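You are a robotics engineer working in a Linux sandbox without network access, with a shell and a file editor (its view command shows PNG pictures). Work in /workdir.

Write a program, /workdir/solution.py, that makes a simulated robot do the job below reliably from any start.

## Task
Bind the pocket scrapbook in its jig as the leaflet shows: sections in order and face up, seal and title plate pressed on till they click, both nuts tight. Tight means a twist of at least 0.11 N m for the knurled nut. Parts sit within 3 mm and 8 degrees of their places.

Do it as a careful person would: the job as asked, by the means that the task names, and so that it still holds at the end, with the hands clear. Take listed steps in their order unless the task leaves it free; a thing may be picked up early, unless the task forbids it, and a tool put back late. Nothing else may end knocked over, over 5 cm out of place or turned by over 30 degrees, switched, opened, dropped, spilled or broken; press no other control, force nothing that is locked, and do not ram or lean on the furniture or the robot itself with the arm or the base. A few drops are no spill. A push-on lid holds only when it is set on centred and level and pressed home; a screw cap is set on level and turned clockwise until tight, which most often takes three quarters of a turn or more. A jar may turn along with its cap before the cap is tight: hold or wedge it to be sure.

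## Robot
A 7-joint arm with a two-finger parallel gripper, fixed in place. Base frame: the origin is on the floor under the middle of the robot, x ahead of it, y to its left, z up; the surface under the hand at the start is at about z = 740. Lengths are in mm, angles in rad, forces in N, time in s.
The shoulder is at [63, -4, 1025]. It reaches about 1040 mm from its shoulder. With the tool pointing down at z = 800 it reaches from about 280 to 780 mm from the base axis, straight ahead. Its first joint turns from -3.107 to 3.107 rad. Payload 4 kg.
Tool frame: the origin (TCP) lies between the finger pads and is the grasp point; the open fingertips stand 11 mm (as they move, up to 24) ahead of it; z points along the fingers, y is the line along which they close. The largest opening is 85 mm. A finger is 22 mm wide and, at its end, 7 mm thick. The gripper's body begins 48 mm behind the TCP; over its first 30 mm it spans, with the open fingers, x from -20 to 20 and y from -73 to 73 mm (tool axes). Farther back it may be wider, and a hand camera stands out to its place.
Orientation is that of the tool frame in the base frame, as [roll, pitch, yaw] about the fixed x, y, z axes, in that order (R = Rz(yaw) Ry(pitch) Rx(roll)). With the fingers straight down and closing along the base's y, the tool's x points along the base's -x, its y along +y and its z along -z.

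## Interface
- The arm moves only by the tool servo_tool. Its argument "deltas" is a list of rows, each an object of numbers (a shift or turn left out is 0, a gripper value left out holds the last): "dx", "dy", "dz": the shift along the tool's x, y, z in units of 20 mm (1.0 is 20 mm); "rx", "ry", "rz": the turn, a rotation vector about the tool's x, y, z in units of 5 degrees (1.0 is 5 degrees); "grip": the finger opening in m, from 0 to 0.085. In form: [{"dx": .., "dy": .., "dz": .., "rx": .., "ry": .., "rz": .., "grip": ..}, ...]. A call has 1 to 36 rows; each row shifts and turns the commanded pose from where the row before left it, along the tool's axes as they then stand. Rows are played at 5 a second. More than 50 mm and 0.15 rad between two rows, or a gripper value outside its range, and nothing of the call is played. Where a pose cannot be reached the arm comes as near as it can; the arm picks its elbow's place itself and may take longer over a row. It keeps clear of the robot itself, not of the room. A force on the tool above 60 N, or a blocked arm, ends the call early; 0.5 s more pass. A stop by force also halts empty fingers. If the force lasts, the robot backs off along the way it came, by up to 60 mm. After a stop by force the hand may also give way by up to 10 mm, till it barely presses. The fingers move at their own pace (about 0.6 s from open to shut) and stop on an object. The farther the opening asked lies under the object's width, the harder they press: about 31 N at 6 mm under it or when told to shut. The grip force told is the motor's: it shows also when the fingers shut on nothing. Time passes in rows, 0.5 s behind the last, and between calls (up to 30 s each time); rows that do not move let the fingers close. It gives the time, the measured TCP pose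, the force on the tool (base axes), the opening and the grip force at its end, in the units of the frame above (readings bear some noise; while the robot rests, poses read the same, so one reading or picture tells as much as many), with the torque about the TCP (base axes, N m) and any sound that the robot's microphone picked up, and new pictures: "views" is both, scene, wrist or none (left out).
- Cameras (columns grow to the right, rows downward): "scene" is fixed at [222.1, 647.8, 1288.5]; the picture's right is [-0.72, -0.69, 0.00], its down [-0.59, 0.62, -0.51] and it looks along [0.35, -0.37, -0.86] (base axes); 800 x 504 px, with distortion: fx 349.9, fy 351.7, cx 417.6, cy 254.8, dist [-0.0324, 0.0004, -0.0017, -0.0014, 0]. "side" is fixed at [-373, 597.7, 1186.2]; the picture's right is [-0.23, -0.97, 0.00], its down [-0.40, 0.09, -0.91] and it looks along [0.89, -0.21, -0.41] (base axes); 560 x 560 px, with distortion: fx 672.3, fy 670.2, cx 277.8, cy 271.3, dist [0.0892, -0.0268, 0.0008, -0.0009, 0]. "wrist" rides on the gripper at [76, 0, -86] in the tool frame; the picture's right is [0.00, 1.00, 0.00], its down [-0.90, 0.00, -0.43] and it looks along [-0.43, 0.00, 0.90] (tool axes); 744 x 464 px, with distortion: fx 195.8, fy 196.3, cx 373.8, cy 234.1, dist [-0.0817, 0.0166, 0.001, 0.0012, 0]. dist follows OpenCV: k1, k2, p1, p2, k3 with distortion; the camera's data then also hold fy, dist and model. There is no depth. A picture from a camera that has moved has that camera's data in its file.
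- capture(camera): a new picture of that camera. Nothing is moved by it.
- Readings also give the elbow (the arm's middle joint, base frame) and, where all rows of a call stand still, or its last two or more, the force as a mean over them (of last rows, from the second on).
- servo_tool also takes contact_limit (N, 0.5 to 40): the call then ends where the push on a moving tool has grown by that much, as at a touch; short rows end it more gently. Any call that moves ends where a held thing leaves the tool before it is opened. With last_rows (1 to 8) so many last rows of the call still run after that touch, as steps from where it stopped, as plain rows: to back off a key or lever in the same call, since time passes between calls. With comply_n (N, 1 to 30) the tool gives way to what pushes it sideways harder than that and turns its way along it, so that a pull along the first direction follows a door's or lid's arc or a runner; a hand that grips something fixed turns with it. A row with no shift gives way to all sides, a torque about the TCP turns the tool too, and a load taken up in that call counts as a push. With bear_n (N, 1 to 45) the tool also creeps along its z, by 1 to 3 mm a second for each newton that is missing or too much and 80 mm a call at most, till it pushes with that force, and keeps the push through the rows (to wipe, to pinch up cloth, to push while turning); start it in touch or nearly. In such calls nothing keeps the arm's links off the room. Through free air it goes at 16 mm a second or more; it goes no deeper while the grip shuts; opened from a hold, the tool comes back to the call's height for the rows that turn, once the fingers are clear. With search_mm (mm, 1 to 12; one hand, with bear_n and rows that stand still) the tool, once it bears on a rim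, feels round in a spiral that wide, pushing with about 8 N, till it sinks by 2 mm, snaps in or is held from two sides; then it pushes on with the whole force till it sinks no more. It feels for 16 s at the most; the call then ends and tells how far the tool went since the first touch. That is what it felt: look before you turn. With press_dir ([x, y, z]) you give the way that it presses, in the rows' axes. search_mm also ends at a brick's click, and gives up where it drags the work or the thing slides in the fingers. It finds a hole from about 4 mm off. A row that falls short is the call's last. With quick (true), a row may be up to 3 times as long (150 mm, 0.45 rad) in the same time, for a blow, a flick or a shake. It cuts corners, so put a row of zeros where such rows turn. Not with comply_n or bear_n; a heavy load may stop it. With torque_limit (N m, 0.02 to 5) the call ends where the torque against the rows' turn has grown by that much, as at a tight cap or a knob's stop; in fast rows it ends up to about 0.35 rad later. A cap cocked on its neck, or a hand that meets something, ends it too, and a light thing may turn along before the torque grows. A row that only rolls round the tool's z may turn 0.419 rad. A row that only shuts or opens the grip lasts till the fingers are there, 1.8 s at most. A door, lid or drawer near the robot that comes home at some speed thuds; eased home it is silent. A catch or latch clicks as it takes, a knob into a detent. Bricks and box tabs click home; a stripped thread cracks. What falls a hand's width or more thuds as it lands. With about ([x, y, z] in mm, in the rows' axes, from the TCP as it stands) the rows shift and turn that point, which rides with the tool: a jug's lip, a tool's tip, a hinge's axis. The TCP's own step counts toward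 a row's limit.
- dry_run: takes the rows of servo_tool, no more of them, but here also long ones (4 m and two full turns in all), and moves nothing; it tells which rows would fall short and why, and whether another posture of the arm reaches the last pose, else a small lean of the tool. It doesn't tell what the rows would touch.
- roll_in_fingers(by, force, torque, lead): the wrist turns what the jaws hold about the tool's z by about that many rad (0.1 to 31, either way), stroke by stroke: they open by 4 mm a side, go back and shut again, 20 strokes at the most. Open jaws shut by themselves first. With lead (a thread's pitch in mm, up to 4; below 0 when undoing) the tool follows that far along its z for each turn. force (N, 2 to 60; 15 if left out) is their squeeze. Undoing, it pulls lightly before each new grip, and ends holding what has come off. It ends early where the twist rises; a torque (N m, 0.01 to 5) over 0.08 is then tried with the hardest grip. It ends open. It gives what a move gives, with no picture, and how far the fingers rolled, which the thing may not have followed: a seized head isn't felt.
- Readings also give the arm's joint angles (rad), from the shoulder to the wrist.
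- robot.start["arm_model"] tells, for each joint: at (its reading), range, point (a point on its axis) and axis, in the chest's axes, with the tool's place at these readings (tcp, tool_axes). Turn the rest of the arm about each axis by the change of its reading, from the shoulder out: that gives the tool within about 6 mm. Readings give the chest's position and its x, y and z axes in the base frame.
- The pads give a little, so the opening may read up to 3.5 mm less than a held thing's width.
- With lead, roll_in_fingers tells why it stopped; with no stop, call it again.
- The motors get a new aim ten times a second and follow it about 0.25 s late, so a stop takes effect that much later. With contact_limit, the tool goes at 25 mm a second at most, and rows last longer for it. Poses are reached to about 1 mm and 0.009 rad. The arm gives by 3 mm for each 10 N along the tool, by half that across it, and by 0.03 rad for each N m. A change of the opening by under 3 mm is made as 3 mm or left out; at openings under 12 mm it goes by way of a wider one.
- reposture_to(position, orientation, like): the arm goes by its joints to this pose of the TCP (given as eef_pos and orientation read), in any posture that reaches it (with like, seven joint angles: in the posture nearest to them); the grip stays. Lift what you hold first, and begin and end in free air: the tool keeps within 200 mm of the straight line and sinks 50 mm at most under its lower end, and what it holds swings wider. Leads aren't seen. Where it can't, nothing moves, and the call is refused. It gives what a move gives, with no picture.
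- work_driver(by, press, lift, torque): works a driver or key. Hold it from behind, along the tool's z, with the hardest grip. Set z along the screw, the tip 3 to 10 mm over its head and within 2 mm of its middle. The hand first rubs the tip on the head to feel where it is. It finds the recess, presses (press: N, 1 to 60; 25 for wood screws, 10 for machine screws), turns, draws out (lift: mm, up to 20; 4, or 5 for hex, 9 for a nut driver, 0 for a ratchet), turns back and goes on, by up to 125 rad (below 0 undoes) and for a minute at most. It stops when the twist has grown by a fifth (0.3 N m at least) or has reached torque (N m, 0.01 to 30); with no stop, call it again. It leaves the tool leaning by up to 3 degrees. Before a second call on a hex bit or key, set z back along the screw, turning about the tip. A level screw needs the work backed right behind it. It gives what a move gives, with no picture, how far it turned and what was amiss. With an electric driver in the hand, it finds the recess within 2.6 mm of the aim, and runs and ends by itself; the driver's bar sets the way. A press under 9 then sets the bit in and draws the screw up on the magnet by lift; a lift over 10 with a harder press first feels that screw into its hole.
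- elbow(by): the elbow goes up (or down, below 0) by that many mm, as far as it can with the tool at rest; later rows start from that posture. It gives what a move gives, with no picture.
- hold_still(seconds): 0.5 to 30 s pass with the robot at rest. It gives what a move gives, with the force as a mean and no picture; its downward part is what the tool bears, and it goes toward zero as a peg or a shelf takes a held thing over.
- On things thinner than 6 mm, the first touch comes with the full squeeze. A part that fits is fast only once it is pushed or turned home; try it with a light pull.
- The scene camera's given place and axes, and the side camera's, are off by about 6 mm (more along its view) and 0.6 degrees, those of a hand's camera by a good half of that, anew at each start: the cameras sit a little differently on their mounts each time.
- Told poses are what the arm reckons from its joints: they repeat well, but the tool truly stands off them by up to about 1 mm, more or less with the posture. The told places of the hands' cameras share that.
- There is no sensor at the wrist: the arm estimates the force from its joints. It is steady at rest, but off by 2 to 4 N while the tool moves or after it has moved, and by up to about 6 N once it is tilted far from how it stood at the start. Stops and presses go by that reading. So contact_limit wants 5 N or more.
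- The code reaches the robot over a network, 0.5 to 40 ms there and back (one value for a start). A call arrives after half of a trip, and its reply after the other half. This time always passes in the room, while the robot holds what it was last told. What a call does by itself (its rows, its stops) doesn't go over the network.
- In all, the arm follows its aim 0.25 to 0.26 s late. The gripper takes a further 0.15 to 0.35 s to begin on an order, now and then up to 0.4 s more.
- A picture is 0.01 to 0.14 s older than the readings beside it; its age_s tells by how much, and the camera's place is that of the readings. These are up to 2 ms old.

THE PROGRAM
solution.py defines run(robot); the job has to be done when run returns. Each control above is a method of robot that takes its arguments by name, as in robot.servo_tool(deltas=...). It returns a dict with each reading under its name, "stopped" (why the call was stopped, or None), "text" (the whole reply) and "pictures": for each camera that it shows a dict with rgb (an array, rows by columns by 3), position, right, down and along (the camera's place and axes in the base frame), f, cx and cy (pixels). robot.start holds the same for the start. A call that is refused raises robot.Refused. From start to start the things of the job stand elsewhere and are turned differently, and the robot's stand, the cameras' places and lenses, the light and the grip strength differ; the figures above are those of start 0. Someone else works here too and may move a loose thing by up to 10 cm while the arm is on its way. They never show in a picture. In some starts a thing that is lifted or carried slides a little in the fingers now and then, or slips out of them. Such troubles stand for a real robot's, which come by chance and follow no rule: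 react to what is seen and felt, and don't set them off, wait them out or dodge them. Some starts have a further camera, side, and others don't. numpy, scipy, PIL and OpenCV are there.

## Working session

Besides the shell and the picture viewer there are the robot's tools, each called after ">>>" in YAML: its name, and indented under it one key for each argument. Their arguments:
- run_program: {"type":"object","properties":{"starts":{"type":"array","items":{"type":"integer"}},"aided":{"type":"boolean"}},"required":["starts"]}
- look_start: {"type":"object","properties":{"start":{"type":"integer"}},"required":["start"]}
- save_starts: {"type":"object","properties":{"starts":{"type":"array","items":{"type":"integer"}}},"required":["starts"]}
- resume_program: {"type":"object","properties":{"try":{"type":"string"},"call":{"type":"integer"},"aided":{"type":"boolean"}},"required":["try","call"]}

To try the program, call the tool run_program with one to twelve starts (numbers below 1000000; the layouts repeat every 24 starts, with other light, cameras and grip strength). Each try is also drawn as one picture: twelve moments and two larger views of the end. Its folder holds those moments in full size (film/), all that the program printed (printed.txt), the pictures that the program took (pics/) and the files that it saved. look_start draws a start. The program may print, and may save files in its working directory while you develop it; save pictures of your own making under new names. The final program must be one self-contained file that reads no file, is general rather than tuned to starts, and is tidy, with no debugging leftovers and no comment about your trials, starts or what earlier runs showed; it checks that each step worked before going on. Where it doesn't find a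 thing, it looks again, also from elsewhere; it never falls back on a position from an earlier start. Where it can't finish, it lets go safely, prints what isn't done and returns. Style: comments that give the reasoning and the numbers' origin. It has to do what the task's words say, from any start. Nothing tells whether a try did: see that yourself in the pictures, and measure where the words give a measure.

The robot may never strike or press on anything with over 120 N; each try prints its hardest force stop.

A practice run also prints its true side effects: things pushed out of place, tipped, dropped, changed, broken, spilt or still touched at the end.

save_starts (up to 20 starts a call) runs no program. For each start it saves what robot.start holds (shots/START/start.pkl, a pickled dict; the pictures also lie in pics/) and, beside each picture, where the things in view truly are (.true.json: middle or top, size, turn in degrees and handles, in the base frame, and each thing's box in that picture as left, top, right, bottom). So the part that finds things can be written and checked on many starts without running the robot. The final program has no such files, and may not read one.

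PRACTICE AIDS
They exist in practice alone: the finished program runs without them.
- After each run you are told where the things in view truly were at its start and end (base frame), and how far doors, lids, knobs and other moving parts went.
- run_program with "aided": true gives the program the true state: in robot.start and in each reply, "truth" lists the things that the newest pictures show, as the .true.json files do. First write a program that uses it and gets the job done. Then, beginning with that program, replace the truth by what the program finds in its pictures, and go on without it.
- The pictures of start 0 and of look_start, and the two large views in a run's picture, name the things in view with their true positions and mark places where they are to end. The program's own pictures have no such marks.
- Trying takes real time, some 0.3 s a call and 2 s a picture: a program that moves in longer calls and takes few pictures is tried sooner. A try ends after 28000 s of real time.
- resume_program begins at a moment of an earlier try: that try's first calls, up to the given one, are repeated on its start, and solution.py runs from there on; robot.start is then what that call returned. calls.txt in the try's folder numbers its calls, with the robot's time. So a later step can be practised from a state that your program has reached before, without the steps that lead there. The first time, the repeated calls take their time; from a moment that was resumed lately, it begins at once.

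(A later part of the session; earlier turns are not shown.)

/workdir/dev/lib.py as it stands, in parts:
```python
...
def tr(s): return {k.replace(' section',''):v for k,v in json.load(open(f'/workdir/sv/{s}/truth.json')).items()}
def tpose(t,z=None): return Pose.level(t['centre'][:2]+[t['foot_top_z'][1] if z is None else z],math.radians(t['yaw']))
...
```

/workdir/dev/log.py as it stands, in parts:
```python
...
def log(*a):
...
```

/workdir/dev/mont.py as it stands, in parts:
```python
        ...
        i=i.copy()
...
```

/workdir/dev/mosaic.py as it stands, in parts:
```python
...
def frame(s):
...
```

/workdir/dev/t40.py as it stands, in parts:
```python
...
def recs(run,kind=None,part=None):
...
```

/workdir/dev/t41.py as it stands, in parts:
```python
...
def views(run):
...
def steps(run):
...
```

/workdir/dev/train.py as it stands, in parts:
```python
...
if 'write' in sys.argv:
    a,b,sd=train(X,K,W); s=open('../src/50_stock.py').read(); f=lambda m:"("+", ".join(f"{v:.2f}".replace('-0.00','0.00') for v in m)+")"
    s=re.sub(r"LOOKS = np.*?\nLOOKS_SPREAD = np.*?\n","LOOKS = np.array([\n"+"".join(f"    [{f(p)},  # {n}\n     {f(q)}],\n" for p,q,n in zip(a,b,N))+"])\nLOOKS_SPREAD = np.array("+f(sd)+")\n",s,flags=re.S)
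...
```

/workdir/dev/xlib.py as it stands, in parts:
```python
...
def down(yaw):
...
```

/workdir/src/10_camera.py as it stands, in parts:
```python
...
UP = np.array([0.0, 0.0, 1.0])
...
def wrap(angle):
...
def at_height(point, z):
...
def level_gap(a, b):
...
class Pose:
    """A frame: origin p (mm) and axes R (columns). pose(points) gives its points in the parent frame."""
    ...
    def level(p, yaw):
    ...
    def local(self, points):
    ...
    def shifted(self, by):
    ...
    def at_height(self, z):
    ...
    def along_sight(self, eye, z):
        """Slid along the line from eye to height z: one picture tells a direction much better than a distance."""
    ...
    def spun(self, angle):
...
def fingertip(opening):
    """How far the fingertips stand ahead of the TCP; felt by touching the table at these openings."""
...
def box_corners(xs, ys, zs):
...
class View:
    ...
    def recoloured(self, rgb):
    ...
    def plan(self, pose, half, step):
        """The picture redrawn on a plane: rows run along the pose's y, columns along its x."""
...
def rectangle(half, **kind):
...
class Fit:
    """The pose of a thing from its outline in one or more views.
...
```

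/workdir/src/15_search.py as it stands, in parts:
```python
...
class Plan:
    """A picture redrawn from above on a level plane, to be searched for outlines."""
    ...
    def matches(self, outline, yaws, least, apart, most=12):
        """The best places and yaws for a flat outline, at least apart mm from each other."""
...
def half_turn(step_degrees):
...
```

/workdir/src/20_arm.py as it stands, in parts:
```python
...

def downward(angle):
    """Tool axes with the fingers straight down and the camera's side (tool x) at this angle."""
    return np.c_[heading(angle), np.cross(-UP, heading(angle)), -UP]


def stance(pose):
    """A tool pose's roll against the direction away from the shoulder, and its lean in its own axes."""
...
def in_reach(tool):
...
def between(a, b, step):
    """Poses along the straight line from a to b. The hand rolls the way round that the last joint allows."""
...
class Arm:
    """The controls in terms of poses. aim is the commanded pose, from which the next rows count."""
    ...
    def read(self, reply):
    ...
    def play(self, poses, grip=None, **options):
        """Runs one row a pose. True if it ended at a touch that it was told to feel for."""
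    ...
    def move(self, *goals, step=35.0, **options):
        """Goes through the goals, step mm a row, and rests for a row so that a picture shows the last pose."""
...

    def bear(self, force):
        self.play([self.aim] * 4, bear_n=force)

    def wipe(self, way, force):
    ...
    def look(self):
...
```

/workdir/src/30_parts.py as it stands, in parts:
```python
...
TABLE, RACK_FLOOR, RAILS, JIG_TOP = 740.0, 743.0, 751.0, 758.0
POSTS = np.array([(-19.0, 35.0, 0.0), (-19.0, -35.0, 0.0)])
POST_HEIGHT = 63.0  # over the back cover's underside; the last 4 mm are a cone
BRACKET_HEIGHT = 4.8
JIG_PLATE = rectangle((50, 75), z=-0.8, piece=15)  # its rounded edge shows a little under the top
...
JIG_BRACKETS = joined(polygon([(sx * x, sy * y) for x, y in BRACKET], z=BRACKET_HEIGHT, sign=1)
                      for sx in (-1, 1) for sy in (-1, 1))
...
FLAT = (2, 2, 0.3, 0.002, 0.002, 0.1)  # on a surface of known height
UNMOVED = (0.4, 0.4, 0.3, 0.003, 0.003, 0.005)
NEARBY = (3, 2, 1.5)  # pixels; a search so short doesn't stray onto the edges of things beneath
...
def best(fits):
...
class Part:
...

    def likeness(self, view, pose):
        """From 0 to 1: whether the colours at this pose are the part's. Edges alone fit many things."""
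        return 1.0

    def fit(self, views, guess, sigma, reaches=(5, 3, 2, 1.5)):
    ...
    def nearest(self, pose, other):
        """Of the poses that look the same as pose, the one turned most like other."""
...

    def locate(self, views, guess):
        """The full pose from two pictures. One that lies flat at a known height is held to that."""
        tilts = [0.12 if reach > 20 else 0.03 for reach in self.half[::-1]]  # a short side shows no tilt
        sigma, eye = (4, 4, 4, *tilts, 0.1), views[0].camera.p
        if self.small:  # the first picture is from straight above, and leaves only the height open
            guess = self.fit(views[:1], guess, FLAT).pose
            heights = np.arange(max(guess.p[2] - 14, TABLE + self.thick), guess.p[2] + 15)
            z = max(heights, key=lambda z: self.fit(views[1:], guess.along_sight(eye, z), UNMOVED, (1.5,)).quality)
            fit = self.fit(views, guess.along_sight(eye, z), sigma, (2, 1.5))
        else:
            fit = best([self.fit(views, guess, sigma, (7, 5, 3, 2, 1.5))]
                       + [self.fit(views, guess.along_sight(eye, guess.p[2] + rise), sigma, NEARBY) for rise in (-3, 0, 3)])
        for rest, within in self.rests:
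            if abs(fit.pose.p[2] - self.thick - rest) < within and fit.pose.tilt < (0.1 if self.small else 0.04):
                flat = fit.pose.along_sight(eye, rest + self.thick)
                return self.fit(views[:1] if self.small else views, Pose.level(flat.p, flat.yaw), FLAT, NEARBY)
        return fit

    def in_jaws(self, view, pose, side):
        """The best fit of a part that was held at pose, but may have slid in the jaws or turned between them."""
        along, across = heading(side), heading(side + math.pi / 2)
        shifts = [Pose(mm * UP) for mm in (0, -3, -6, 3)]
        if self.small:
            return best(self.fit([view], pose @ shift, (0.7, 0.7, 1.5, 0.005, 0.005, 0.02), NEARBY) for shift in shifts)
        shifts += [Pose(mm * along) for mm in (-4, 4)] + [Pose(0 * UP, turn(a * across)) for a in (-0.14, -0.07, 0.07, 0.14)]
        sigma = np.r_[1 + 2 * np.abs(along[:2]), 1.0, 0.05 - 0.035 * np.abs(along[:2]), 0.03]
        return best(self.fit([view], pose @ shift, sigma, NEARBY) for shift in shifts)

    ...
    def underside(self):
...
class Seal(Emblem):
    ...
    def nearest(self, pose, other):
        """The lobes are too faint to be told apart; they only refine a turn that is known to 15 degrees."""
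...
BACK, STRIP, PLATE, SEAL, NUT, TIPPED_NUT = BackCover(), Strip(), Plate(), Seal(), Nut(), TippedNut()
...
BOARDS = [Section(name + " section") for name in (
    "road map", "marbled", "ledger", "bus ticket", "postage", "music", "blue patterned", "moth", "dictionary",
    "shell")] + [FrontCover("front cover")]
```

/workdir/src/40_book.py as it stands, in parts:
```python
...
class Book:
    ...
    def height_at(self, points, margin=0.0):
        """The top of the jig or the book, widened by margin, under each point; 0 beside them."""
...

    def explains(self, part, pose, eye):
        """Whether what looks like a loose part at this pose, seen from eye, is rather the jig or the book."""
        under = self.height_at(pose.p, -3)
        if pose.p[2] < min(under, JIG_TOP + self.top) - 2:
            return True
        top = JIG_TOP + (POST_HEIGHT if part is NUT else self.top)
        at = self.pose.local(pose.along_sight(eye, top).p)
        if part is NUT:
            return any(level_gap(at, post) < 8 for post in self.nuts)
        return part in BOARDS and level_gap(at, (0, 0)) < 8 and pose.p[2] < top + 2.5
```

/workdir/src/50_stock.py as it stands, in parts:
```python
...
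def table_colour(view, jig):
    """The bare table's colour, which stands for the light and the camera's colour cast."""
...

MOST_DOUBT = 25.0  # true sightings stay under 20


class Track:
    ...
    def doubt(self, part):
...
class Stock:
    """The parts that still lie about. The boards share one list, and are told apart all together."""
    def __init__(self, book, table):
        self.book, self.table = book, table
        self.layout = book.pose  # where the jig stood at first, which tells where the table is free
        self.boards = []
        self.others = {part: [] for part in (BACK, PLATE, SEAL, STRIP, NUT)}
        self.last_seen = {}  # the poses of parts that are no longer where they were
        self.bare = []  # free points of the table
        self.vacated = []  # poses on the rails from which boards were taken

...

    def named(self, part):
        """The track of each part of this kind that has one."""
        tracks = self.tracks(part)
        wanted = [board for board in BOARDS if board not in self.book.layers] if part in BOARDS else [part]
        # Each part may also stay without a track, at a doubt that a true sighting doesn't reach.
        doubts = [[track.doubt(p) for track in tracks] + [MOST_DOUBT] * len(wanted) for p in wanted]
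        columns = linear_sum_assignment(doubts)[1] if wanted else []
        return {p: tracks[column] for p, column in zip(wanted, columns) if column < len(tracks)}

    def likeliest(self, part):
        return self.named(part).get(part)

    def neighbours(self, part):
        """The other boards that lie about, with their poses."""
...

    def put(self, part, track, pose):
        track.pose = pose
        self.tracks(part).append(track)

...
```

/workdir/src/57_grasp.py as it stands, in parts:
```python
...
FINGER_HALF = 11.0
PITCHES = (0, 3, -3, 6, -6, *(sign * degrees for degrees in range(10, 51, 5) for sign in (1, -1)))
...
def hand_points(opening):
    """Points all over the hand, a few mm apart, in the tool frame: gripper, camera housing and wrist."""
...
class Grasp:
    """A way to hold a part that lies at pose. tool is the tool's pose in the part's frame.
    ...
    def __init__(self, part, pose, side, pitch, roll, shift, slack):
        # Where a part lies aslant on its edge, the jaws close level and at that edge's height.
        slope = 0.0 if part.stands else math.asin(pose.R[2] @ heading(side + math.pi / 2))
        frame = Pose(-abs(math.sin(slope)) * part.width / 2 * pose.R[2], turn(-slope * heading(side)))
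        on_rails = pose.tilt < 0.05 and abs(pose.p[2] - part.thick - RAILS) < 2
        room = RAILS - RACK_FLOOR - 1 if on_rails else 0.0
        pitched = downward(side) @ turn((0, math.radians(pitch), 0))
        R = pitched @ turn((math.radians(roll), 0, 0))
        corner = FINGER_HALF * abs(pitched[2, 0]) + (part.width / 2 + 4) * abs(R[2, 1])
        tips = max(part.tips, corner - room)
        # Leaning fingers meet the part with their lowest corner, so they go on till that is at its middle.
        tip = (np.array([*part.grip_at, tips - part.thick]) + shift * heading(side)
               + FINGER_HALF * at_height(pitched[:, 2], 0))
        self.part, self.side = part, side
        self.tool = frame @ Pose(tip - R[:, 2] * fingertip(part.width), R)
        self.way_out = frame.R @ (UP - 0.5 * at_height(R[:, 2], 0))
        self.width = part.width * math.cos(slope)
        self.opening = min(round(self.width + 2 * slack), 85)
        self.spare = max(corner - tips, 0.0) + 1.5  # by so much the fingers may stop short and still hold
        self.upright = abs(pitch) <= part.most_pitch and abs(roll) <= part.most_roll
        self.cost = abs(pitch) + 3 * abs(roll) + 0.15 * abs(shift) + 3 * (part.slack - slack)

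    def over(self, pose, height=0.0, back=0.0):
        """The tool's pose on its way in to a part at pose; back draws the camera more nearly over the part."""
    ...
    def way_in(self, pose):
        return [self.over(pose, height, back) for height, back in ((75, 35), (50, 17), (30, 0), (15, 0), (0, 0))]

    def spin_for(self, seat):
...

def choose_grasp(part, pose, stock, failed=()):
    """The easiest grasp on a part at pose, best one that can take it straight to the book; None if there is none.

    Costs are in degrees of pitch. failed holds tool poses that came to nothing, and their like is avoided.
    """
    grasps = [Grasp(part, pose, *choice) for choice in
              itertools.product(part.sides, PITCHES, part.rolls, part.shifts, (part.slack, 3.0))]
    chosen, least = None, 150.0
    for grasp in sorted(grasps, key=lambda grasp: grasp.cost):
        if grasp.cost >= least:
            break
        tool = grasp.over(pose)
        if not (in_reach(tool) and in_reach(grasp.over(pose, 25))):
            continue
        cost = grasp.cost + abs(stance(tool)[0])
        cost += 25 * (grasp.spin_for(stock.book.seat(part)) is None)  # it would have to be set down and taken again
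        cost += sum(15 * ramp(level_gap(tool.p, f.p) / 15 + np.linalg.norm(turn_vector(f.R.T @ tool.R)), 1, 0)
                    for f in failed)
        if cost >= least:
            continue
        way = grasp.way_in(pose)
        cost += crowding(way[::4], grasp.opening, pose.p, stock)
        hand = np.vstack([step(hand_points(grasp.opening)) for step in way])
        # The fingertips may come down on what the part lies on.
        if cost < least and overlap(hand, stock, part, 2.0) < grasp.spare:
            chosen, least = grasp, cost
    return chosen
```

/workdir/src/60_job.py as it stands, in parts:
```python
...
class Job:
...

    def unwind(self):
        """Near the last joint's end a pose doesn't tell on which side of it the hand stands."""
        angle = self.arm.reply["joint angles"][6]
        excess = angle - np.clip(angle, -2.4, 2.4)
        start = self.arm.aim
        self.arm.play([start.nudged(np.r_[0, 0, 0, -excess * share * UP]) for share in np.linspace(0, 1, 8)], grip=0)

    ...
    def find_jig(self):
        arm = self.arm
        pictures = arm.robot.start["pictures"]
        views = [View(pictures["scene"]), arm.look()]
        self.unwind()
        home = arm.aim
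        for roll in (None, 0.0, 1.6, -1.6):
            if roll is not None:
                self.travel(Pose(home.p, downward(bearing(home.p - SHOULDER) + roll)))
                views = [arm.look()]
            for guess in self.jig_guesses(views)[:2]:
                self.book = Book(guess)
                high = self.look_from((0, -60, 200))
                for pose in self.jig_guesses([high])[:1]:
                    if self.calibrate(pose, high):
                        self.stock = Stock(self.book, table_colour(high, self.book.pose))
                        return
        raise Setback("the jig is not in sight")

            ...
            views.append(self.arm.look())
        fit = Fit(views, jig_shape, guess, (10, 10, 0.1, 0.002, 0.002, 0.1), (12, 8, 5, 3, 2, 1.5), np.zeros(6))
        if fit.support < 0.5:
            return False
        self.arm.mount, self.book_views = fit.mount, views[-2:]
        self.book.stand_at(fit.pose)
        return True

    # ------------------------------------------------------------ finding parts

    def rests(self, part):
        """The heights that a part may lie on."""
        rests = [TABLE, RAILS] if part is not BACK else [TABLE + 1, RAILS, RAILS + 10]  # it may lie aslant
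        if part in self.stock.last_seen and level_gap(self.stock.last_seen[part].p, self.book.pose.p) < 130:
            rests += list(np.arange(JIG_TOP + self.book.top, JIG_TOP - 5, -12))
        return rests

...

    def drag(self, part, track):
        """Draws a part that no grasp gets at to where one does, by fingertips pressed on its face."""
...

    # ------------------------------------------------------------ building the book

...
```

```bash
cd /workdir/dev; cat > t55.py <<'E'
from t41 import *
def letter(view,pose):
    rgb,seen,_=view.plan(pose,(16,6),0.5)
    g=np.log(np.maximum(rgb.mean(-1),0)+10); y=np.abs(np.arange(-12,13)*.5)
    d=g[(y>=4)&(y<=5.5)].mean(0)-g[y<=2].mean(0)
    d=np.clip(d-0.25*np.percentile(d,75),0,None); d=np.minimum(d,np.percentile(d,60))
    c=np.cumsum(d)/max(d.sum(),1e-6); x=np.arange(-32,33)*.5+.25
    q=np.interp([.1,.9],c,x)
    return q.mean(),q[1]-q[0],rgb
ims=[]
for s in (0,4,7,1,2):
    run=f'023_start{s}'; R=[r for r in recs(run) if r['part']=='title plate' and r['kind']!='note']
    base=Pose(R[0]['p'],R[0]['R']); row=[]
    for r in R[:4]:
        v=lv(f'/workdir/runs/{run}/'+r['view'],None); p=Pose(r['p'],r['R'])
        x,w,rgb=letter(v,p); print(s,r['view'][:4],r['kind'],round(x,2),round(w,1),[round(letter(v,p@Pose((dx,0,0)))[0]+dx,2) for dx in (-2.5,2.5)])
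        row.append(cv2.resize(v.plan(p,(19,12),0.125)[0][::-1,:,::-1].clip(0,255).astype(np.uint8),(305,193)))
    ims.append(np.hstack(row))
cv2.imwrite('../view/a.png',np.vstack(ims))
E
python t55.py
```

```text
0 v145 measure 0.35 18.3 [np.float64(0.35), np.float64(0.46)]
0 v146 measure 0.08 19.7 [np.float64(-0.45), np.float64(0.65)]
0 v147 held 0.03 19.2 [np.float64(-0.21), np.float64(0.36)]
0 v149 held 0.49 18.5 [np.float64(0.49), np.float64(1.14)]
4 v127 measure 0.54 17.8 [np.float64(0.25), np.float64(1.08)]
4 v128 measure -2.6 22.8 [np.float64(-3.75), np.float64(0.42)]
4 v129 held -2.74 23.9 [np.float64(-3.98), np.float64(-0.09)]
4 v131 held -0.02 18.7 [np.float64(-0.02), np.float64(0.73)]
7 v146 measure -0.89 18.3 [np.float64(-3.94), np.float64(0.05)]
7 v147 measure 0.29 18.7 [np.float64(-0.01), np.float64(0.4)]
7 v148 held -2.25 20.3 [np.float64(-5.25), np.float64(1.0)]
7 v150 held -2.47 19.7 [np.float64(-4.82), np.float64(-1.97)]
1 v123 measure 0.36 18.3 [np.float64(0.13), np.float64(1.16)]
1 v124 measure 0.13 18.2 [np.float64(0.13), np.float64(0.78)]
1 v125 measure -1.49 18.3 [np.float64(-1.49), np.float64(-1.49)]
1 v126 measure 0.31 18.5 [np.float64(0.15), np.float64(0.31)]
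2 v145 measure 0.23 17.9 [np.float64(0.17), np.float64(1.07)]
2 v146 measure -0.18 18.1 [np.float64(-0.2), np.float64(2.46)]
2 v192 measure 16.25 0.0 [np.float64(13.75), np.float64(18.75)]
2 v193 measure 16.25 0.0 [np.float64(13.75), np.float64(18.75)]
```

View /workdir/view/a.png

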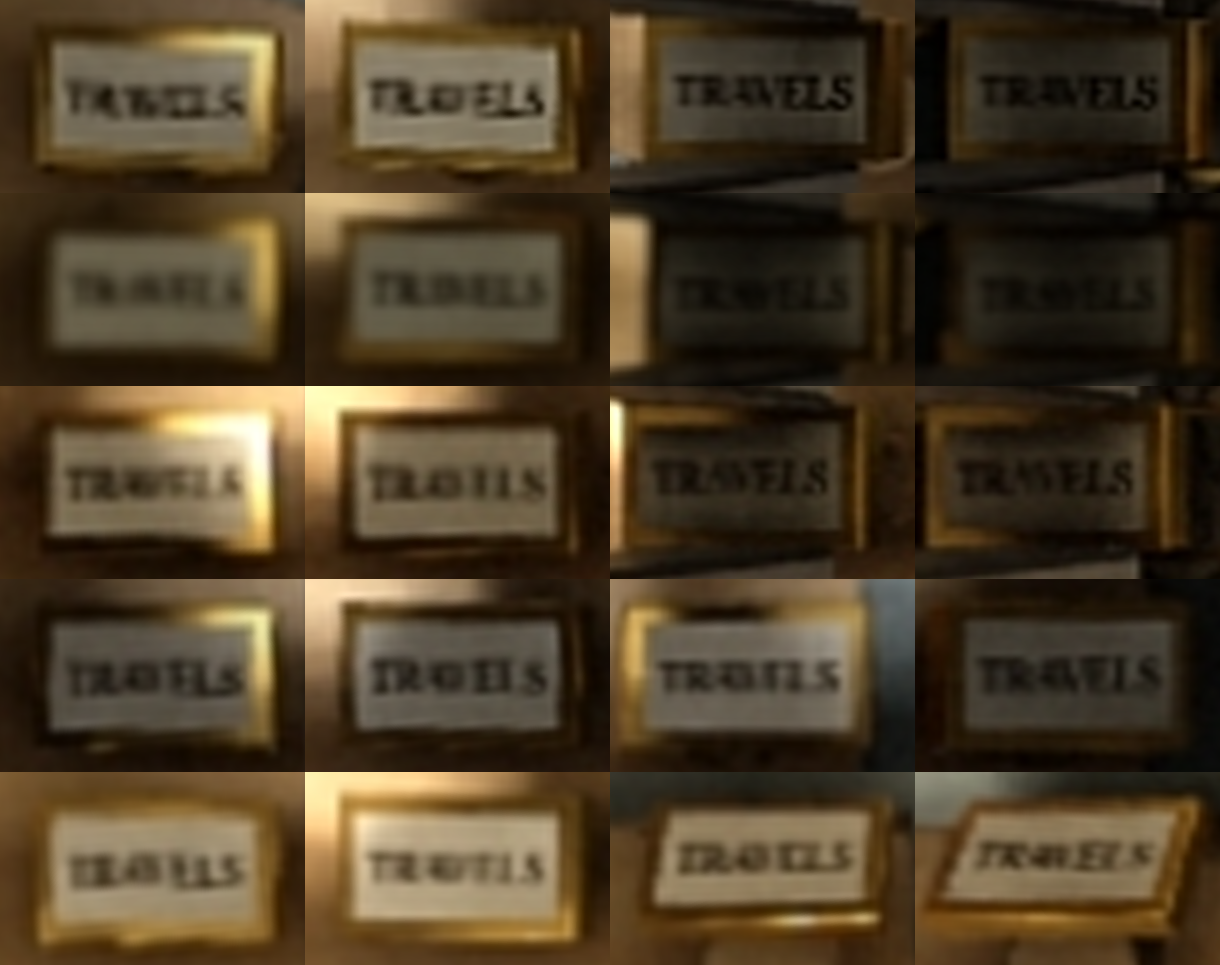

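```bash
cd /workdir/dev; cat > t56.py <<'E'
from t41 import *
def mk(kind):
    def tint(view):
        r,b=view.rgb[...,:1],view.rgb[...,2:]
        if kind=='none': return view
        if kind=='ratio': return view.recoloured(np.repeat(10+200*np.clip((b+2)/(r+2),0,1.2),3,-1))
        if kind=='blue': return view.recoloured(np.repeat(b,3,-1))
        if kind=='mix': return view.recoloured(np.repeat(np.maximum(b-0.35*r,0)*2,3,-1))
    return tint
for s in (0,4,7,1,2):
    run=f'023_start{s}'; R=[r for r in recs(run) if r['part']=='title plate' and r['kind']!='note']
    for r in R[:4 if s!=2 else 2]:
        v=lv(f'/workdir/runs/{run}/'+r['view'],None); p=Pose(r['p'],r['R']); p=Pose.level(p.p,p.yaw); out=''
        for kind in ('none','ratio','blue','mix'):
            PLATE.tint=mk(kind)
            fs=[PLATE.fit([v],p@Pose((dx,0,0)),FLAT) for dx in (-2.5,0,2.5)]; f=best(fs)
            out+=f"| {kind} {p.local(f.pose.p)[:2]} {math.degrees(wrap(f.pose.yaw-p.yaw)):.1f} q{f.quality:.2f} sp{np.ptp([p.local(g.pose.p)[0] for g in fs]):.1f}".ljust(46)
        print(s,r['view'][:4],out)
E
python t56.py
```

```text
0 v145 | none [ 0.37 -0.05] 1.9 q0.71 sp1.6          | ratio [1.9  0.15] 1.4 q0.78 sp1.1           | blue [1.84 0.04] 1.8 q0.73 sp0.1            | mix [1.62 0.1 ] 2.6 q0.71 sp0.3             
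0 v146 | none [-0.28 -0.01] -1.5 q0.85 sp0.1         | ratio [-0.24  0.03] -1.3 q0.88 sp0.1        | blue [-0.29 -0.03] -1.7 q0.85 sp0.1         | mix [-0.36  0.03] -2.2 q0.76 sp0.1          
0 v147 | none [ 0.07 -0.  ] 0.1 q0.40 sp0.1          | ratio [ 0.11 -0.  ] -0.0 q0.39 sp0.1        | blue [ 0.04 -0.  ] 0.0 q0.40 sp0.1          | mix [-0.02  0.  ] -0.2 q0.39 sp0.1          
0 v149 | none [3.61 1.12] -0.7 q0.54 sp3.6           | ratio [0.05 1.09] -0.8 q0.72 sp0.1          | blue [0.03 1.16] -0.7 q0.71 sp0.1           | mix [-0.11  0.  ] -0.0 q0.37 sp0.1          
4 v127 | none [ 0.49 -0.14] -0.0 q0.68 sp2.1         | ratio [-0.38 -0.69] 0.7 q0.75 sp3.2         | blue [ 2.49 -0.12] 0.2 q0.71 sp0.0          | mix [ 0.6  -0.16] 0.0 q0.76 sp0.1           
4 v128 | none [-0.11  0.16] -0.1 q0.89 sp0.1         | ratio [0.32 0.3 ] -0.1 q0.83 sp0.1          | blue [-0.1  0.2] -0.1 q0.90 sp0.1           | mix [-0.18  0.23] -0.6 q0.82 sp0.1          
4 v129 | none [-0.09 -0.64] 1.2 q0.55 sp0.2          | ratio [ 0.06 -0.35] -0.1 q0.53 sp0.1        | blue [ 0.02 -0.57] 0.3 q0.61 sp0.1          | mix [-0.29  0.  ] 1.4 q0.29 sp0.4           
4 v131 | none [0.04 0.04] -0.9 q0.38 sp0.1           | ratio [0.23 0.02] -0.6 q0.34 sp0.1          | blue [0.1  0.02] -0.6 q0.37 sp0.1           | mix [-0.31 -0.02] -0.5 q0.31 sp0.1          
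7 v146 | none [1.89 0.86] 5.0 q0.62 sp0.1            | ratio [ 1.96 -0.03] 1.1 q0.69 sp0.0         | blue [1.91 0.12] 0.0 q0.64 sp0.1            | mix [1.91 0.88] 2.7 q0.60 sp0.1             
7 v147 | none [-0.29 -0.06] -0.1 q0.88 sp0.1         | ratio [-0.07  0.05] 0.4 q0.96 sp0.1         | blue [-0.3  -0.05] -0.1 q0.89 sp0.1         | mix [-0.34  0.22] 1.1 q0.72 sp0.3           
7 v148 | none [-3.02  1.06] -1.0 q0.59 sp3.1         | ratio [-2.75  0.  ] -0.8 q0.38 sp2.8        | blue [-3.    0.01] -0.8 q0.38 sp3.0         | mix [-3.25  1.44] -2.3 q0.54 sp4.5          
7 v150 | none [-3.16 -0.  ] 0.1 q0.24 sp3.4          | ratio [-2.74  0.01] -0.5 q0.31 sp2.7        | blue [-3.07  0.  ] -1.1 q0.27 sp3.0         | mix [1.28 1.17] -2.4 q0.29 sp4.6            
1 v123 | none [2.06 0.14] 2.1 q0.70 sp0.0            | ratio [-0.37  0.05] 1.5 q0.78 sp2.5         | blue [2.05 0.1 ] 2.3 q0.73 sp0.0            | mix [1.94 0.08] 3.4 q0.68 sp0.9             
1 v124 | none [-0.1  -0.01] -0.8 q0.90 sp0.1         | ratio [0.17 0.02] -0.3 q0.93 sp0.1          | blue [-0.1   0.01] -0.7 q0.90 sp0.1         | mix [-0.16  0.04] -0.7 q0.84 sp0.1          
1 v125 | none [-0.04 -0.09] 0.7 q0.75 sp1.4          | ratio [-1.41 -0.44] -0.5 q0.78 sp0.1        | blue [-1.62 -0.14] 0.8 q0.79 sp0.5          | mix [-1.51 -0.07] 0.1 q0.81 sp0.1           
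1 v126 | none [0.07 0.07] -0.2 q0.85 sp0.1           | ratio [0.55 0.03] 0.1 q0.78 sp1.2           | blue [0.11 0.05] -0.2 q0.83 sp0.1           | mix [0.19 0.12] 0.2 q0.74 sp0.1             
2 v145 | none [ 0.3  -0.16] 0.1 q0.79 sp0.1          | ratio [0.19 0.13] 0.7 q0.86 sp0.0           | blue [0.27 0.05] 0.9 q0.82 sp0.0            | mix [ 0.25 -0.03] 1.5 q0.72 sp0.1           
2 v146 | none [-0.29  0.08] -0.7 q0.86 sp0.1         | ratio [-0.29  0.25] -0.3 q0.92 sp0.1        | blue [-0.28  0.1 ] -0.5 q0.87 sp0.1         | mix [-0.28  0.2 ] -1.4 q0.80 sp0.1          
```

```bash
cd /workdir/dev; cat > t57.py <<'E'
from t41 import *
def letter(view,pose):
    rgb,_,_=view.plan(pose,(18,5),0.25)
    g=np.log(np.maximum(rgb.mean(-1),0)+10); y=np.abs(np.arange(-20,21)*.25)
    d=g[y>=3.75].mean(0)-g[y<=2].mean(0)
    d=np.minimum(np.abs(d),np.median(d[32:-32]))
    x=np.abs(np.arange(-52,53)*.25); w=(x>8)*(x<=11.1)*1.0-(x>11.1)*1.6
    sc=np.correlate(d,w); return (sc.argmax()-20)*.25
for s in (0,4,7,1,2):
    run=f'023_start{s}'; R=[r for r in recs(run) if r['part']=='title plate' and r['kind']!='note']
    for r in R[:4 if s!=2 else 2]:
        v=lv(f'/workdir/runs/{run}/'+r['view'],None); p=Pose(r['p'],r['R'])
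        print(s,r['view'][:4],r['kind'],[float(letter(v,p@Pose((dx,0,0)))+dx) for dx in (-2.5,0,2.5)],float(-letter(v,p.spun(math.pi))))
E
python t57.py
```

```text
0 v145 measure [0.5, 0.5, 0.5] 0.5
0 v146 measure [0.25, 0.25, 0.25] 0.25
0 v147 held [0.5, 0.5, 0.5] 0.5
0 v149 held [0.25, 0.25, 0.25] 0.25
4 v127 measure [0.5, 0.5, 0.5] 0.5
4 v128 measure [0.25, 0.25, 0.25] 0.25
4 v129 held [0.5, 0.5, 0.5] 0.5
4 v131 held [0.75, 0.75, 0.75] 0.75
7 v146 measure [0.25, 0.25, 0.25] 0.25
7 v147 measure [0.25, 0.25, 0.0] 0.25
7 v148 held [-3.0, 1.0, 1.0] 1.0
7 v150 held [-3.0, -3.0, 1.25] -3.0
1 v123 measure [0.5, 0.5, 0.5] 0.5
1 v124 measure [0.25, 0.25, 0.25] 0.25
1 v125 measure [-1.25, -1.25, -1.5] -1.25
1 v126 measure [0.5, 0.5, 0.5] 0.5
2 v145 measure [0.75, 0.75, 0.75] 0.75
2 v146 measure [0.0, 0.0, 0.0] -0.0
```

```bash
cd /workdir; cat > /tmp/ed.py <<'E'
def sub(f,a,b,n=1):
    f='/workdir/src/'+f; s=open(f).read(); assert s.count(a)>=1,(f,a); open(f,'w').write(s.replace(a,b) if n==0 else s.replace(a,b,n))
def cut(f,a,b,new):
    f='/workdir/src/'+f; s=open(f).read(); i=s.index(a); j=s.index(b,i+1) if b else len(s); open(f,'w').write(s[:i]+new+s[j:])
E
python - <<'E'
import sys; sys.path.insert(0,'/tmp')
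from ed import *
f='30_parts.py'
cut(f,'    def locate(self, views, guess):','    def in_jaws','''    def centred(self, view, pose):
        return pose

    def resting(self, pose):
        """The height of its top, if it lies about flat on one of its usual rests."""
        flat = pose.tilt < (0.1 if self.small else 0.04)
        tops = [rest + self.thick for rest, within in self.rests if flat and abs(pose.p[2] - self.thick - rest) < within]
        return tops[0] if tops else None

    def locate(self, views, guess):
        """The full pose from two pictures, the first from about straight above."""
        tilts = [0.12 if reach > 20 else 0.03 for reach in self.half[::-1]]  # a short side shows no tilt
        sigma, eye = (4, 4, 4, *tilts, 0.1), views[0].camera.p
        if self.small:
            above = self.centred(views[0], self.fit(views[:1], guess, FLAT).pose)
            heights = np.arange(max(above.p[2] - 14, TABLE + self.thick), above.p[2] + 15)
            z = max(heights, key=lambda z: self.fit(views[1:], above.along_sight(eye, z), UNMOVED, (1.5,)).quality)
            fit = self.fit(views, above.along_sight(eye, z), sigma, (2, 1.5))
            fit.pose = Pose.level(above.along_sight(eye, self.resting(fit.pose) or fit.pose.p[2]).p, fit.pose.yaw)
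            return fit
        guesses = [guess.along_sight(eye, guess.p[2] + rise) for rise in (-3, 0, 3)]
        fit = best([self.fit(views, guess, sigma, (7, 5, 3, 2, 1.5))] + [self.fit(views, g, sigma, NEARBY) for g in guesses])
        if self.resting(fit.pose):
            flat = fit.pose.along_sight(eye, self.resting(fit.pose))
            fit = self.fit(views, Pose.level(flat.p, flat.yaw), FLAT, NEARBY)
        return fit

''')
sub(f,'''    def likeness(self, view, pose):
        """A white label''','''    def centred(self, view, pose):
        """Glare on the rim passes for an end of the label, so the ends of the lettering decide."""
        grey = np.log(np.maximum(view.plan(pose, (18, 5), 0.25)[0].mean(-1), 0) + 10)
        across, along = np.abs(np.arange(-5, 5.1, 0.25)), np.abs(np.arange(-13, 13.1, 0.25))
        ink = np.abs(grey[across > 3.7].mean(0) - grey[across <= 2].mean(0))
        scores = np.correlate(np.minimum(ink, np.median(ink[32:-32])), np.select([along > 11.1, along > 8], [-1.6, 1.0]))
        return pose @ Pose(((scores.argmax() - len(scores) // 2) * 0.25 - 0.3, 0, 0))  # it stands 0.3 mm to the right

    def likeness(self, view, pose):
        """A white label''')
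E
cd dev; python t48.py 2>&1 | grep -v nut | head -14; python - <<'E'
from lib import *
print([round(tr(s)['title plate']['yaw']-tr(s)['bee seal medallion']['yaw']) for s in range(24)])
print([tpose(tr(s)['title plate']).local(tpose(tr(s)['bee seal medallion']).p)[:2].round().astype(int).tolist() for s in range(24)])
E
```

```text
0 v145 title p sight z 756.0 q 0.7 | z 756.0 q 0.75 old 0.75 [ 0.06 -0.06 -0.04] 0.3 0.5s
0 v154 seal sight z 758.1 q 0.75 | z 758.0 q 0.72 old 0.72 [-0.57 -0.48 -0.07] -0.1 0.3s
4 v069 postage sight z 755.5 q 0.8 | z 756.0 q 0.84 old 0.85 [ 0.16 -0.25  0.59] 0.1 0.3s
4 v127 title p sight z 756.0 q 0.67 | z 756.0 q 0.75 old 0.75 [ 0.31 -0.16 -0.01] 0.0 0.5s
4 v142 seal sight z 758.1 q 0.63 | z 758.0 q 0.61 old 0.61 [-0.36 -0.15  0.1 ] -1.3 0.3s
7 v146 title p sight z 745.0 q 0.62 | z 756.0 q 0.75 old 0.74 [ 0.06 -0.09  0.12] -0.0 0.5s
7 v169 seal sight z 758.0 q 0.65 | z 758.0 q 0.6 old 0.59 [-0.17  0.37 -0.08] -0.5 0.4s
1 v123 title p sight z 756.0 q 0.68 | z 756.0 q 0.8 old 0.79 [0.06 0.07 0.16] 0.0 0.5s
1 v125 title p sight z 745.0 q 0.72 | z 756.0 q 0.79 old 0.8 [-2.52 -0.23  4.29] -0.2 0.5s
1 v136 title p sight z 745.0 q 0.89 | z 748.0 q 0.83 old 0.83 [ 0.11 -0.26 -0.06] -0.0 0.4s
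1 v175 seal sight z 758.0 q 0.63 | z 758.0 q 0.61 old 0.6 [ 0.4  -0.32 -0.11] -2.1 0.3s
2 v145 title p sight z 745.0 q 0.76 | z 756.0 q 0.82 old 0.81 [ 0.36 -0.18 -0.09] 0.2 0.4s
2 v192 title p sight z 756.0 q 0.81 | z 756.0 q 0.6 old 0.74 [-1.46 -0.07  3.14] -0.2 0.4s
2 v210 title p sight z 756.0 q 0.61 | z 756.0 q 0.13 old 0.41 [-4.05 -1.01  4.23] -11.1 0.4s
[0, 0, 0, 0, 0, 0, 0, 0, 0, 0, 0, 0, 0, 0, 0, 0, 0, 0, 0, 0, 0, 0, 0, 0]
[[-63, 0], [-64, 0], [-65, -1], [-64, 0], [-64, 0], [-64, 0], [-65, 0], [-64, -1], [-65, -1], [-65, 0], [-64, 0], [-64, 1], [-64, 0], [-64, 0], [-64, 1], [-64, 0], [-64, 1], [-64, -1], [-64, 0], [-64, 0], [-65, 0], [-64, -1], [-64, 0], [-64, 0]]
```

```bash
cd /workdir; python - <<'E'
import sys; sys.path.insert(0,'/tmp')
from ed import *
f='57_grasp.py'
sub(f,'''        self.cost = abs(pitch) + 3 * abs(roll) + 0.15 * abs(shift) + 3 * (part.slack - slack)
''','')
sub(f,'''        return [self.over(pose, height, back) for height, back in ((75, 35), (50, 17), (30, 0), (15, 0), (0, 0))]
''','''        far = ((80, 64), (50, 26)) if self.part.small else ((75, 35), (50, 17))
        return [self.over(pose, height, back) for height, back in (*far, (30, 0), (15, 0), (0, 0))]
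''')
cut(f,'def choose_grasp','        cost += 25 *','''def choose_grasp(part, pose, stock, failed=(), most=150.0):
    """The easiest grasp on a part at pose, best one that can take it straight to the book; None if there is none.

    Costs are in degrees of pitch, up to most. failed holds tool poses that came to nothing; their like is avoided.
    """
    choices = [(abs(pitch) + 3 * abs(roll) + 0.15 * abs(shift) + 3 * (part.slack - slack), side, pitch, roll, shift, slack)
               for side, pitch, roll, shift, slack
               in itertools.product(part.sides, PITCHES, part.rolls, part.shifts, (part.slack, 3.0))]
    chosen, least = None, most
    for cost, *choice in sorted(choices):
        if cost >= least:
            break
        grasp = Grasp(part, pose, *choice)
        tool = grasp.over(pose)
        if not (in_reach(tool) and in_reach(grasp.over(pose, 25))):
            continue
        cost += abs(stance(tool)[0])
''')
f='50_stock.py'
sub(f,'(BACK, PLATE, SEAL, STRIP, NUT)}','(BACK, PLATE, SEAL, STRIP, NUT, TIPPED_NUT)}')
cut(f,'    def named(self, part):','    def likeliest','''    def doubts(self, part):
        """The wanted parts of this kind, and a row of doubts for each: about every track, then about having none."""
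        wanted = [board for board in BOARDS if board not in self.book.layers] if part in BOARDS else [part]
        rows = [[track.doubt(p) for track in self.tracks(part)] + [MOST_DOUBT] * len(wanted) for p in wanted]
        return wanted, np.array(rows, ndmin=2)

    def named(self, part):
        """The track of each part of this kind that has one."""
        tracks, (wanted, doubts) = self.tracks(part), self.doubts(part)
        return {p: tracks[column] for p, column in zip(wanted, linear_sum_assignment(doubts)[1]) if column < len(tracks)}

    def unclear(self):
        """The tracks that would get other names, or lose theirs, at little cost."""
        doubts, tracks = self.doubts(BOARDS[0])[1], set()
        rows, columns = linear_sum_assignment(doubts)
        for row, column in zip(rows, columns):
            changed = doubts.copy()
            changed[row, column if column < len(self.boards) else slice(len(self.boards), None)] = 1e3
            others = linear_sum_assignment(changed)[1]
            if changed[rows, others].sum() - doubts[rows, columns].sum() < CLEAR_LEAD or column >= len(self.boards):
                tracks.update(columns[columns != others], others[columns != others])
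        return [track for k, track in enumerate(self.boards) if k in tracks]

''')
sub(f,'''MOST_DOUBT = 25.0  # true sightings stay under 20
''','''MOST_DOUBT = 25.0  # true sightings stay under 20
CLEAR_LEAD = 12.0  # of a naming over the next best; good pictures give 15 to 60
''')
sub(f,'''    def put(self, part, track, pose):''','''    def taken_places(self, part):
        return ([pose.p for _, pose in self.neighbours(part)]
                + [track.pose.p for tracks in self.others.values() for track in tracks])

    def put(self, part, track, pose):''')
f='40_book.py'
sub(f,'''    def explains(self''','''    def search(self, views):
        """The best fit within 200 mm of where it stood."""
        outlines = [(JIG_PLATE + JIG_BRACKETS if self.top < 15 else JIG_PLATE, 1.0)]
        outlines += [(rectangle(BACK.half), self.top)] * bool(self.layers)
        guesses, yaws = [self.pose], self.pose.yaw + half_turn(3) - math.pi / 2
        for view, (outline, height) in itertools.product(views, outlines):
            plan = Plan(view, at_height(self.pose.p, JIG_TOP + height), 270, 1.3)
            guesses += [pose.at_height(JIG_TOP) for pose in plan.matches(outline, yaws, 0.2, 25, 4)]
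        fits = [Fit(views, self.shape, guess, (5, 5, 0.7, 0.001, 0.001, 0.1), (8, 5, 3, 2, 1.5)) for guess in guesses]
        return max(fits, key=lambda fit: fit.support * min(fit.shown, 0.7))

    def on_posts(self, part, pose):
        """Whether the posts go through the holes of a board at this pose."""
        seat = self.seat(part)
        return np.abs(seat.local(part.nearest(pose, seat)(POSTS - (*part.place, 0))) - POSTS + (*part.place, 0))[:, :2].max() < 3

    def explains(self''')
f='20_arm.py'
sub(f,'''def downward(angle):''','''class Missing(Setback):
    """A part is nowhere to be seen."""


def downward(angle):''')
sub(f,'''    def bear(self, force):
        self.play([self.aim] * 4, bear_n=force)
''','''    def bear(self, force, **options):
        self.play([self.aim] * 4, bear_n=force, **options)
''')
E
cat > /tmp/job_a.py <<'E'


# ---------------------------------------------------------------- the job

OVER_POSTS = JIG_TOP + POST_HEIGHT + 14  # the height at which the empty fingers cross the table
CARRY_HEIGHT = JIG_TOP + BRACKET_HEIGHT + 7  # only the book stands higher, and a part that slips out falls flat
# Places for the TCP in the jig's frame. From 150 mm up the camera shows 300 mm to either side, and from 110 mm
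# before the TCP to 185 mm behind it.
RACK_LOOKOUTS = [(-215, -120, 150), (-215, 10, 150), (215, 10, 150), (215, -120, 150)]
LOOKOUTS = [(0, -130, 150), (0, 50, 150), (-270, 50, 160), (-290, -130, 160), (250, -130, 150), (250, 50, 150),
            (0, -60, 230), (-300, -40, 230)]
# From lower down the hand shades what the light burns out.
LOW_LOOKOUTS = [(x, y, 105) for y, way in ((-190, 1), (-70, -1), (50, 1)) for x in range(-340, 341, 136)[::way]]
FIRST_LOOK = {BACK: (-215, -120, 0), PLATE: (0, -130, 0), SEAL: (0, -130, 0)}  # where the kit lays them out
SEAL_BESIDE_PLATE = Pose((-64, 0, SEAL.thick - PLATE.thick))  # on their tray, both the same way up
# Sideways shifts (mm) for further tries at a seat, a little under the 1.3 mm that the posts' cones take up.
NUDGES = [(0, 0, 0), (0, 0, 0), (1.1, 0, 0), (-1.1, 0, 0), (0, 1.1, 0), (0, -1.1, 0)]
NUT_TORQUE = 0.17  # N m; half as much again as tight
NUT_PITCH, NUT_ENTRY = 1.0, 4.0  # mm a turn, and how far a nut drops over the cone before its thread takes


class Job:
    def __init__(self, robot):
        self.arm = Arm(robot)
        self.book = self.stock = None
        self.grasp = self.track = None  # the grasp in use, and what was known of the held part
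        self.held = self.seen = None  # that part's pose in the tool frame, and its pose as the camera shows it
        self.spin = 0.0  # of its seat
        self.failed = []  # tool poses at which the part in work couldn't be taken
        self.book_views = []

    # ------------------------------------------------------------ getting about

    def travel(self, goal, **options):
        """With empty fingers: up, across above the posts, and down."""
        tips = box_corners((-FINGER_HALF, FINGER_HALF), (-45, 45), (fingertip(0),))
        corners = [pose.shifted(max(OVER_POSTS - pose(tips)[:, 2].min(), 0) * UP) for pose in (self.arm.aim, goal)]
        self.arm.move(*corners, goal, **options)

    def lowest(self, tool):
        """The least height of the TCP at which the hand and its load pass this place."""
        points = tool(np.vstack([hand_points(round(self.arm.opening)), self.held(self.grasp.part.underside())]))
        floor = np.maximum(self.book.height_at(points, 4) + 5, CARRY_HEIGHT)
        return tool.p[2] + (floor - points[:, 2]).max()

    def low_way(self, start, goals):
        """The corners of the lowest way through the goals, which rises and falls in steps."""
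        floor = min(start.p[2], goals[-1].p[2])
        corners = [start.at_height(max(self.lowest(start), floor))]
        for goal in goals:
            poses = [corners[-1]] + between(corners[-1], goal, 4.0)
            for before, after in zip(poses, poses[1:]):
                old, new = corners[-1].p[2], max(self.lowest(after), floor)
                if abs(new - old) > 2:
                    corners += [(before if new > old else after).at_height(z) for z in (old, new)]
            corners.append(goal.at_height(corners[-1].p[2]))
        return corners

    def carry(self, goal):
        """Takes the held part to the goal low over the table, and rather round the book's foot than over it."""
        start, book = self.arm.aim, self.book.pose
        left, right = (Pose(book((x, -135, 0)), goal.R) for x in (-105, 105))
        ways = [self.low_way(start, [*detour, goal]) for detour in ([], [left], [right], [left, right], [right, left])]

        def cost(way):
            low = min(pose.p[2] for pose in way)
            return sum(level_gap(a.p, b.p) * (1 + a.p[2] - low) for a, b in zip(way, way[1:]))

        # The arm cuts a corner unless it rests there.
        self.arm.move(*(pose for pose in min(ways, key=cost) for _ in range(2)), goal, step=25)

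    def look_from(self, place):
        layout = self.stock.layout if self.stock else self.book.pose
        self.travel(Pose(layout(place), downward(layout.yaw + math.pi / 2)), grip=0)
        return self.arm.look()

    def look_closely(self, point, offset=(0, 0, 0)):
        """A picture from 190 mm up with the camera over the point, so that the fingers hide nothing."""
        x, y, z = self.stock.layout.local(point) + offset
        return self.look_from((x, min(y - 70, 90), max(z, 0) + 100))

    # ------------------------------------------------------------ finding the jig

E
python - <<'E'
s=open('/workdir/src/60_job.py').read()
mid=s[s.index('    def unwind(self):'):s.index('    # ------------------------------------------------------------ finding parts')]
mid=mid.replace('''                        self.stock = Stock(self.book, table_colour(high, self.book.pose))
''','''                        self.stock = Stock(self.book, table_colour(high, self.book.pose))
                        self.stock.note_bare(high)
''')
open('/tmp/job_b.py','w').write(mid)
open('/tmp/job_drag.py','w').write(s[s.index('    def drag(self, part, track):'):s.index('    # ------------------------------------------------------------ building the book')])
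E
cp src/60_job.py /tmp/60_old.py
```

```text
(no output)
```

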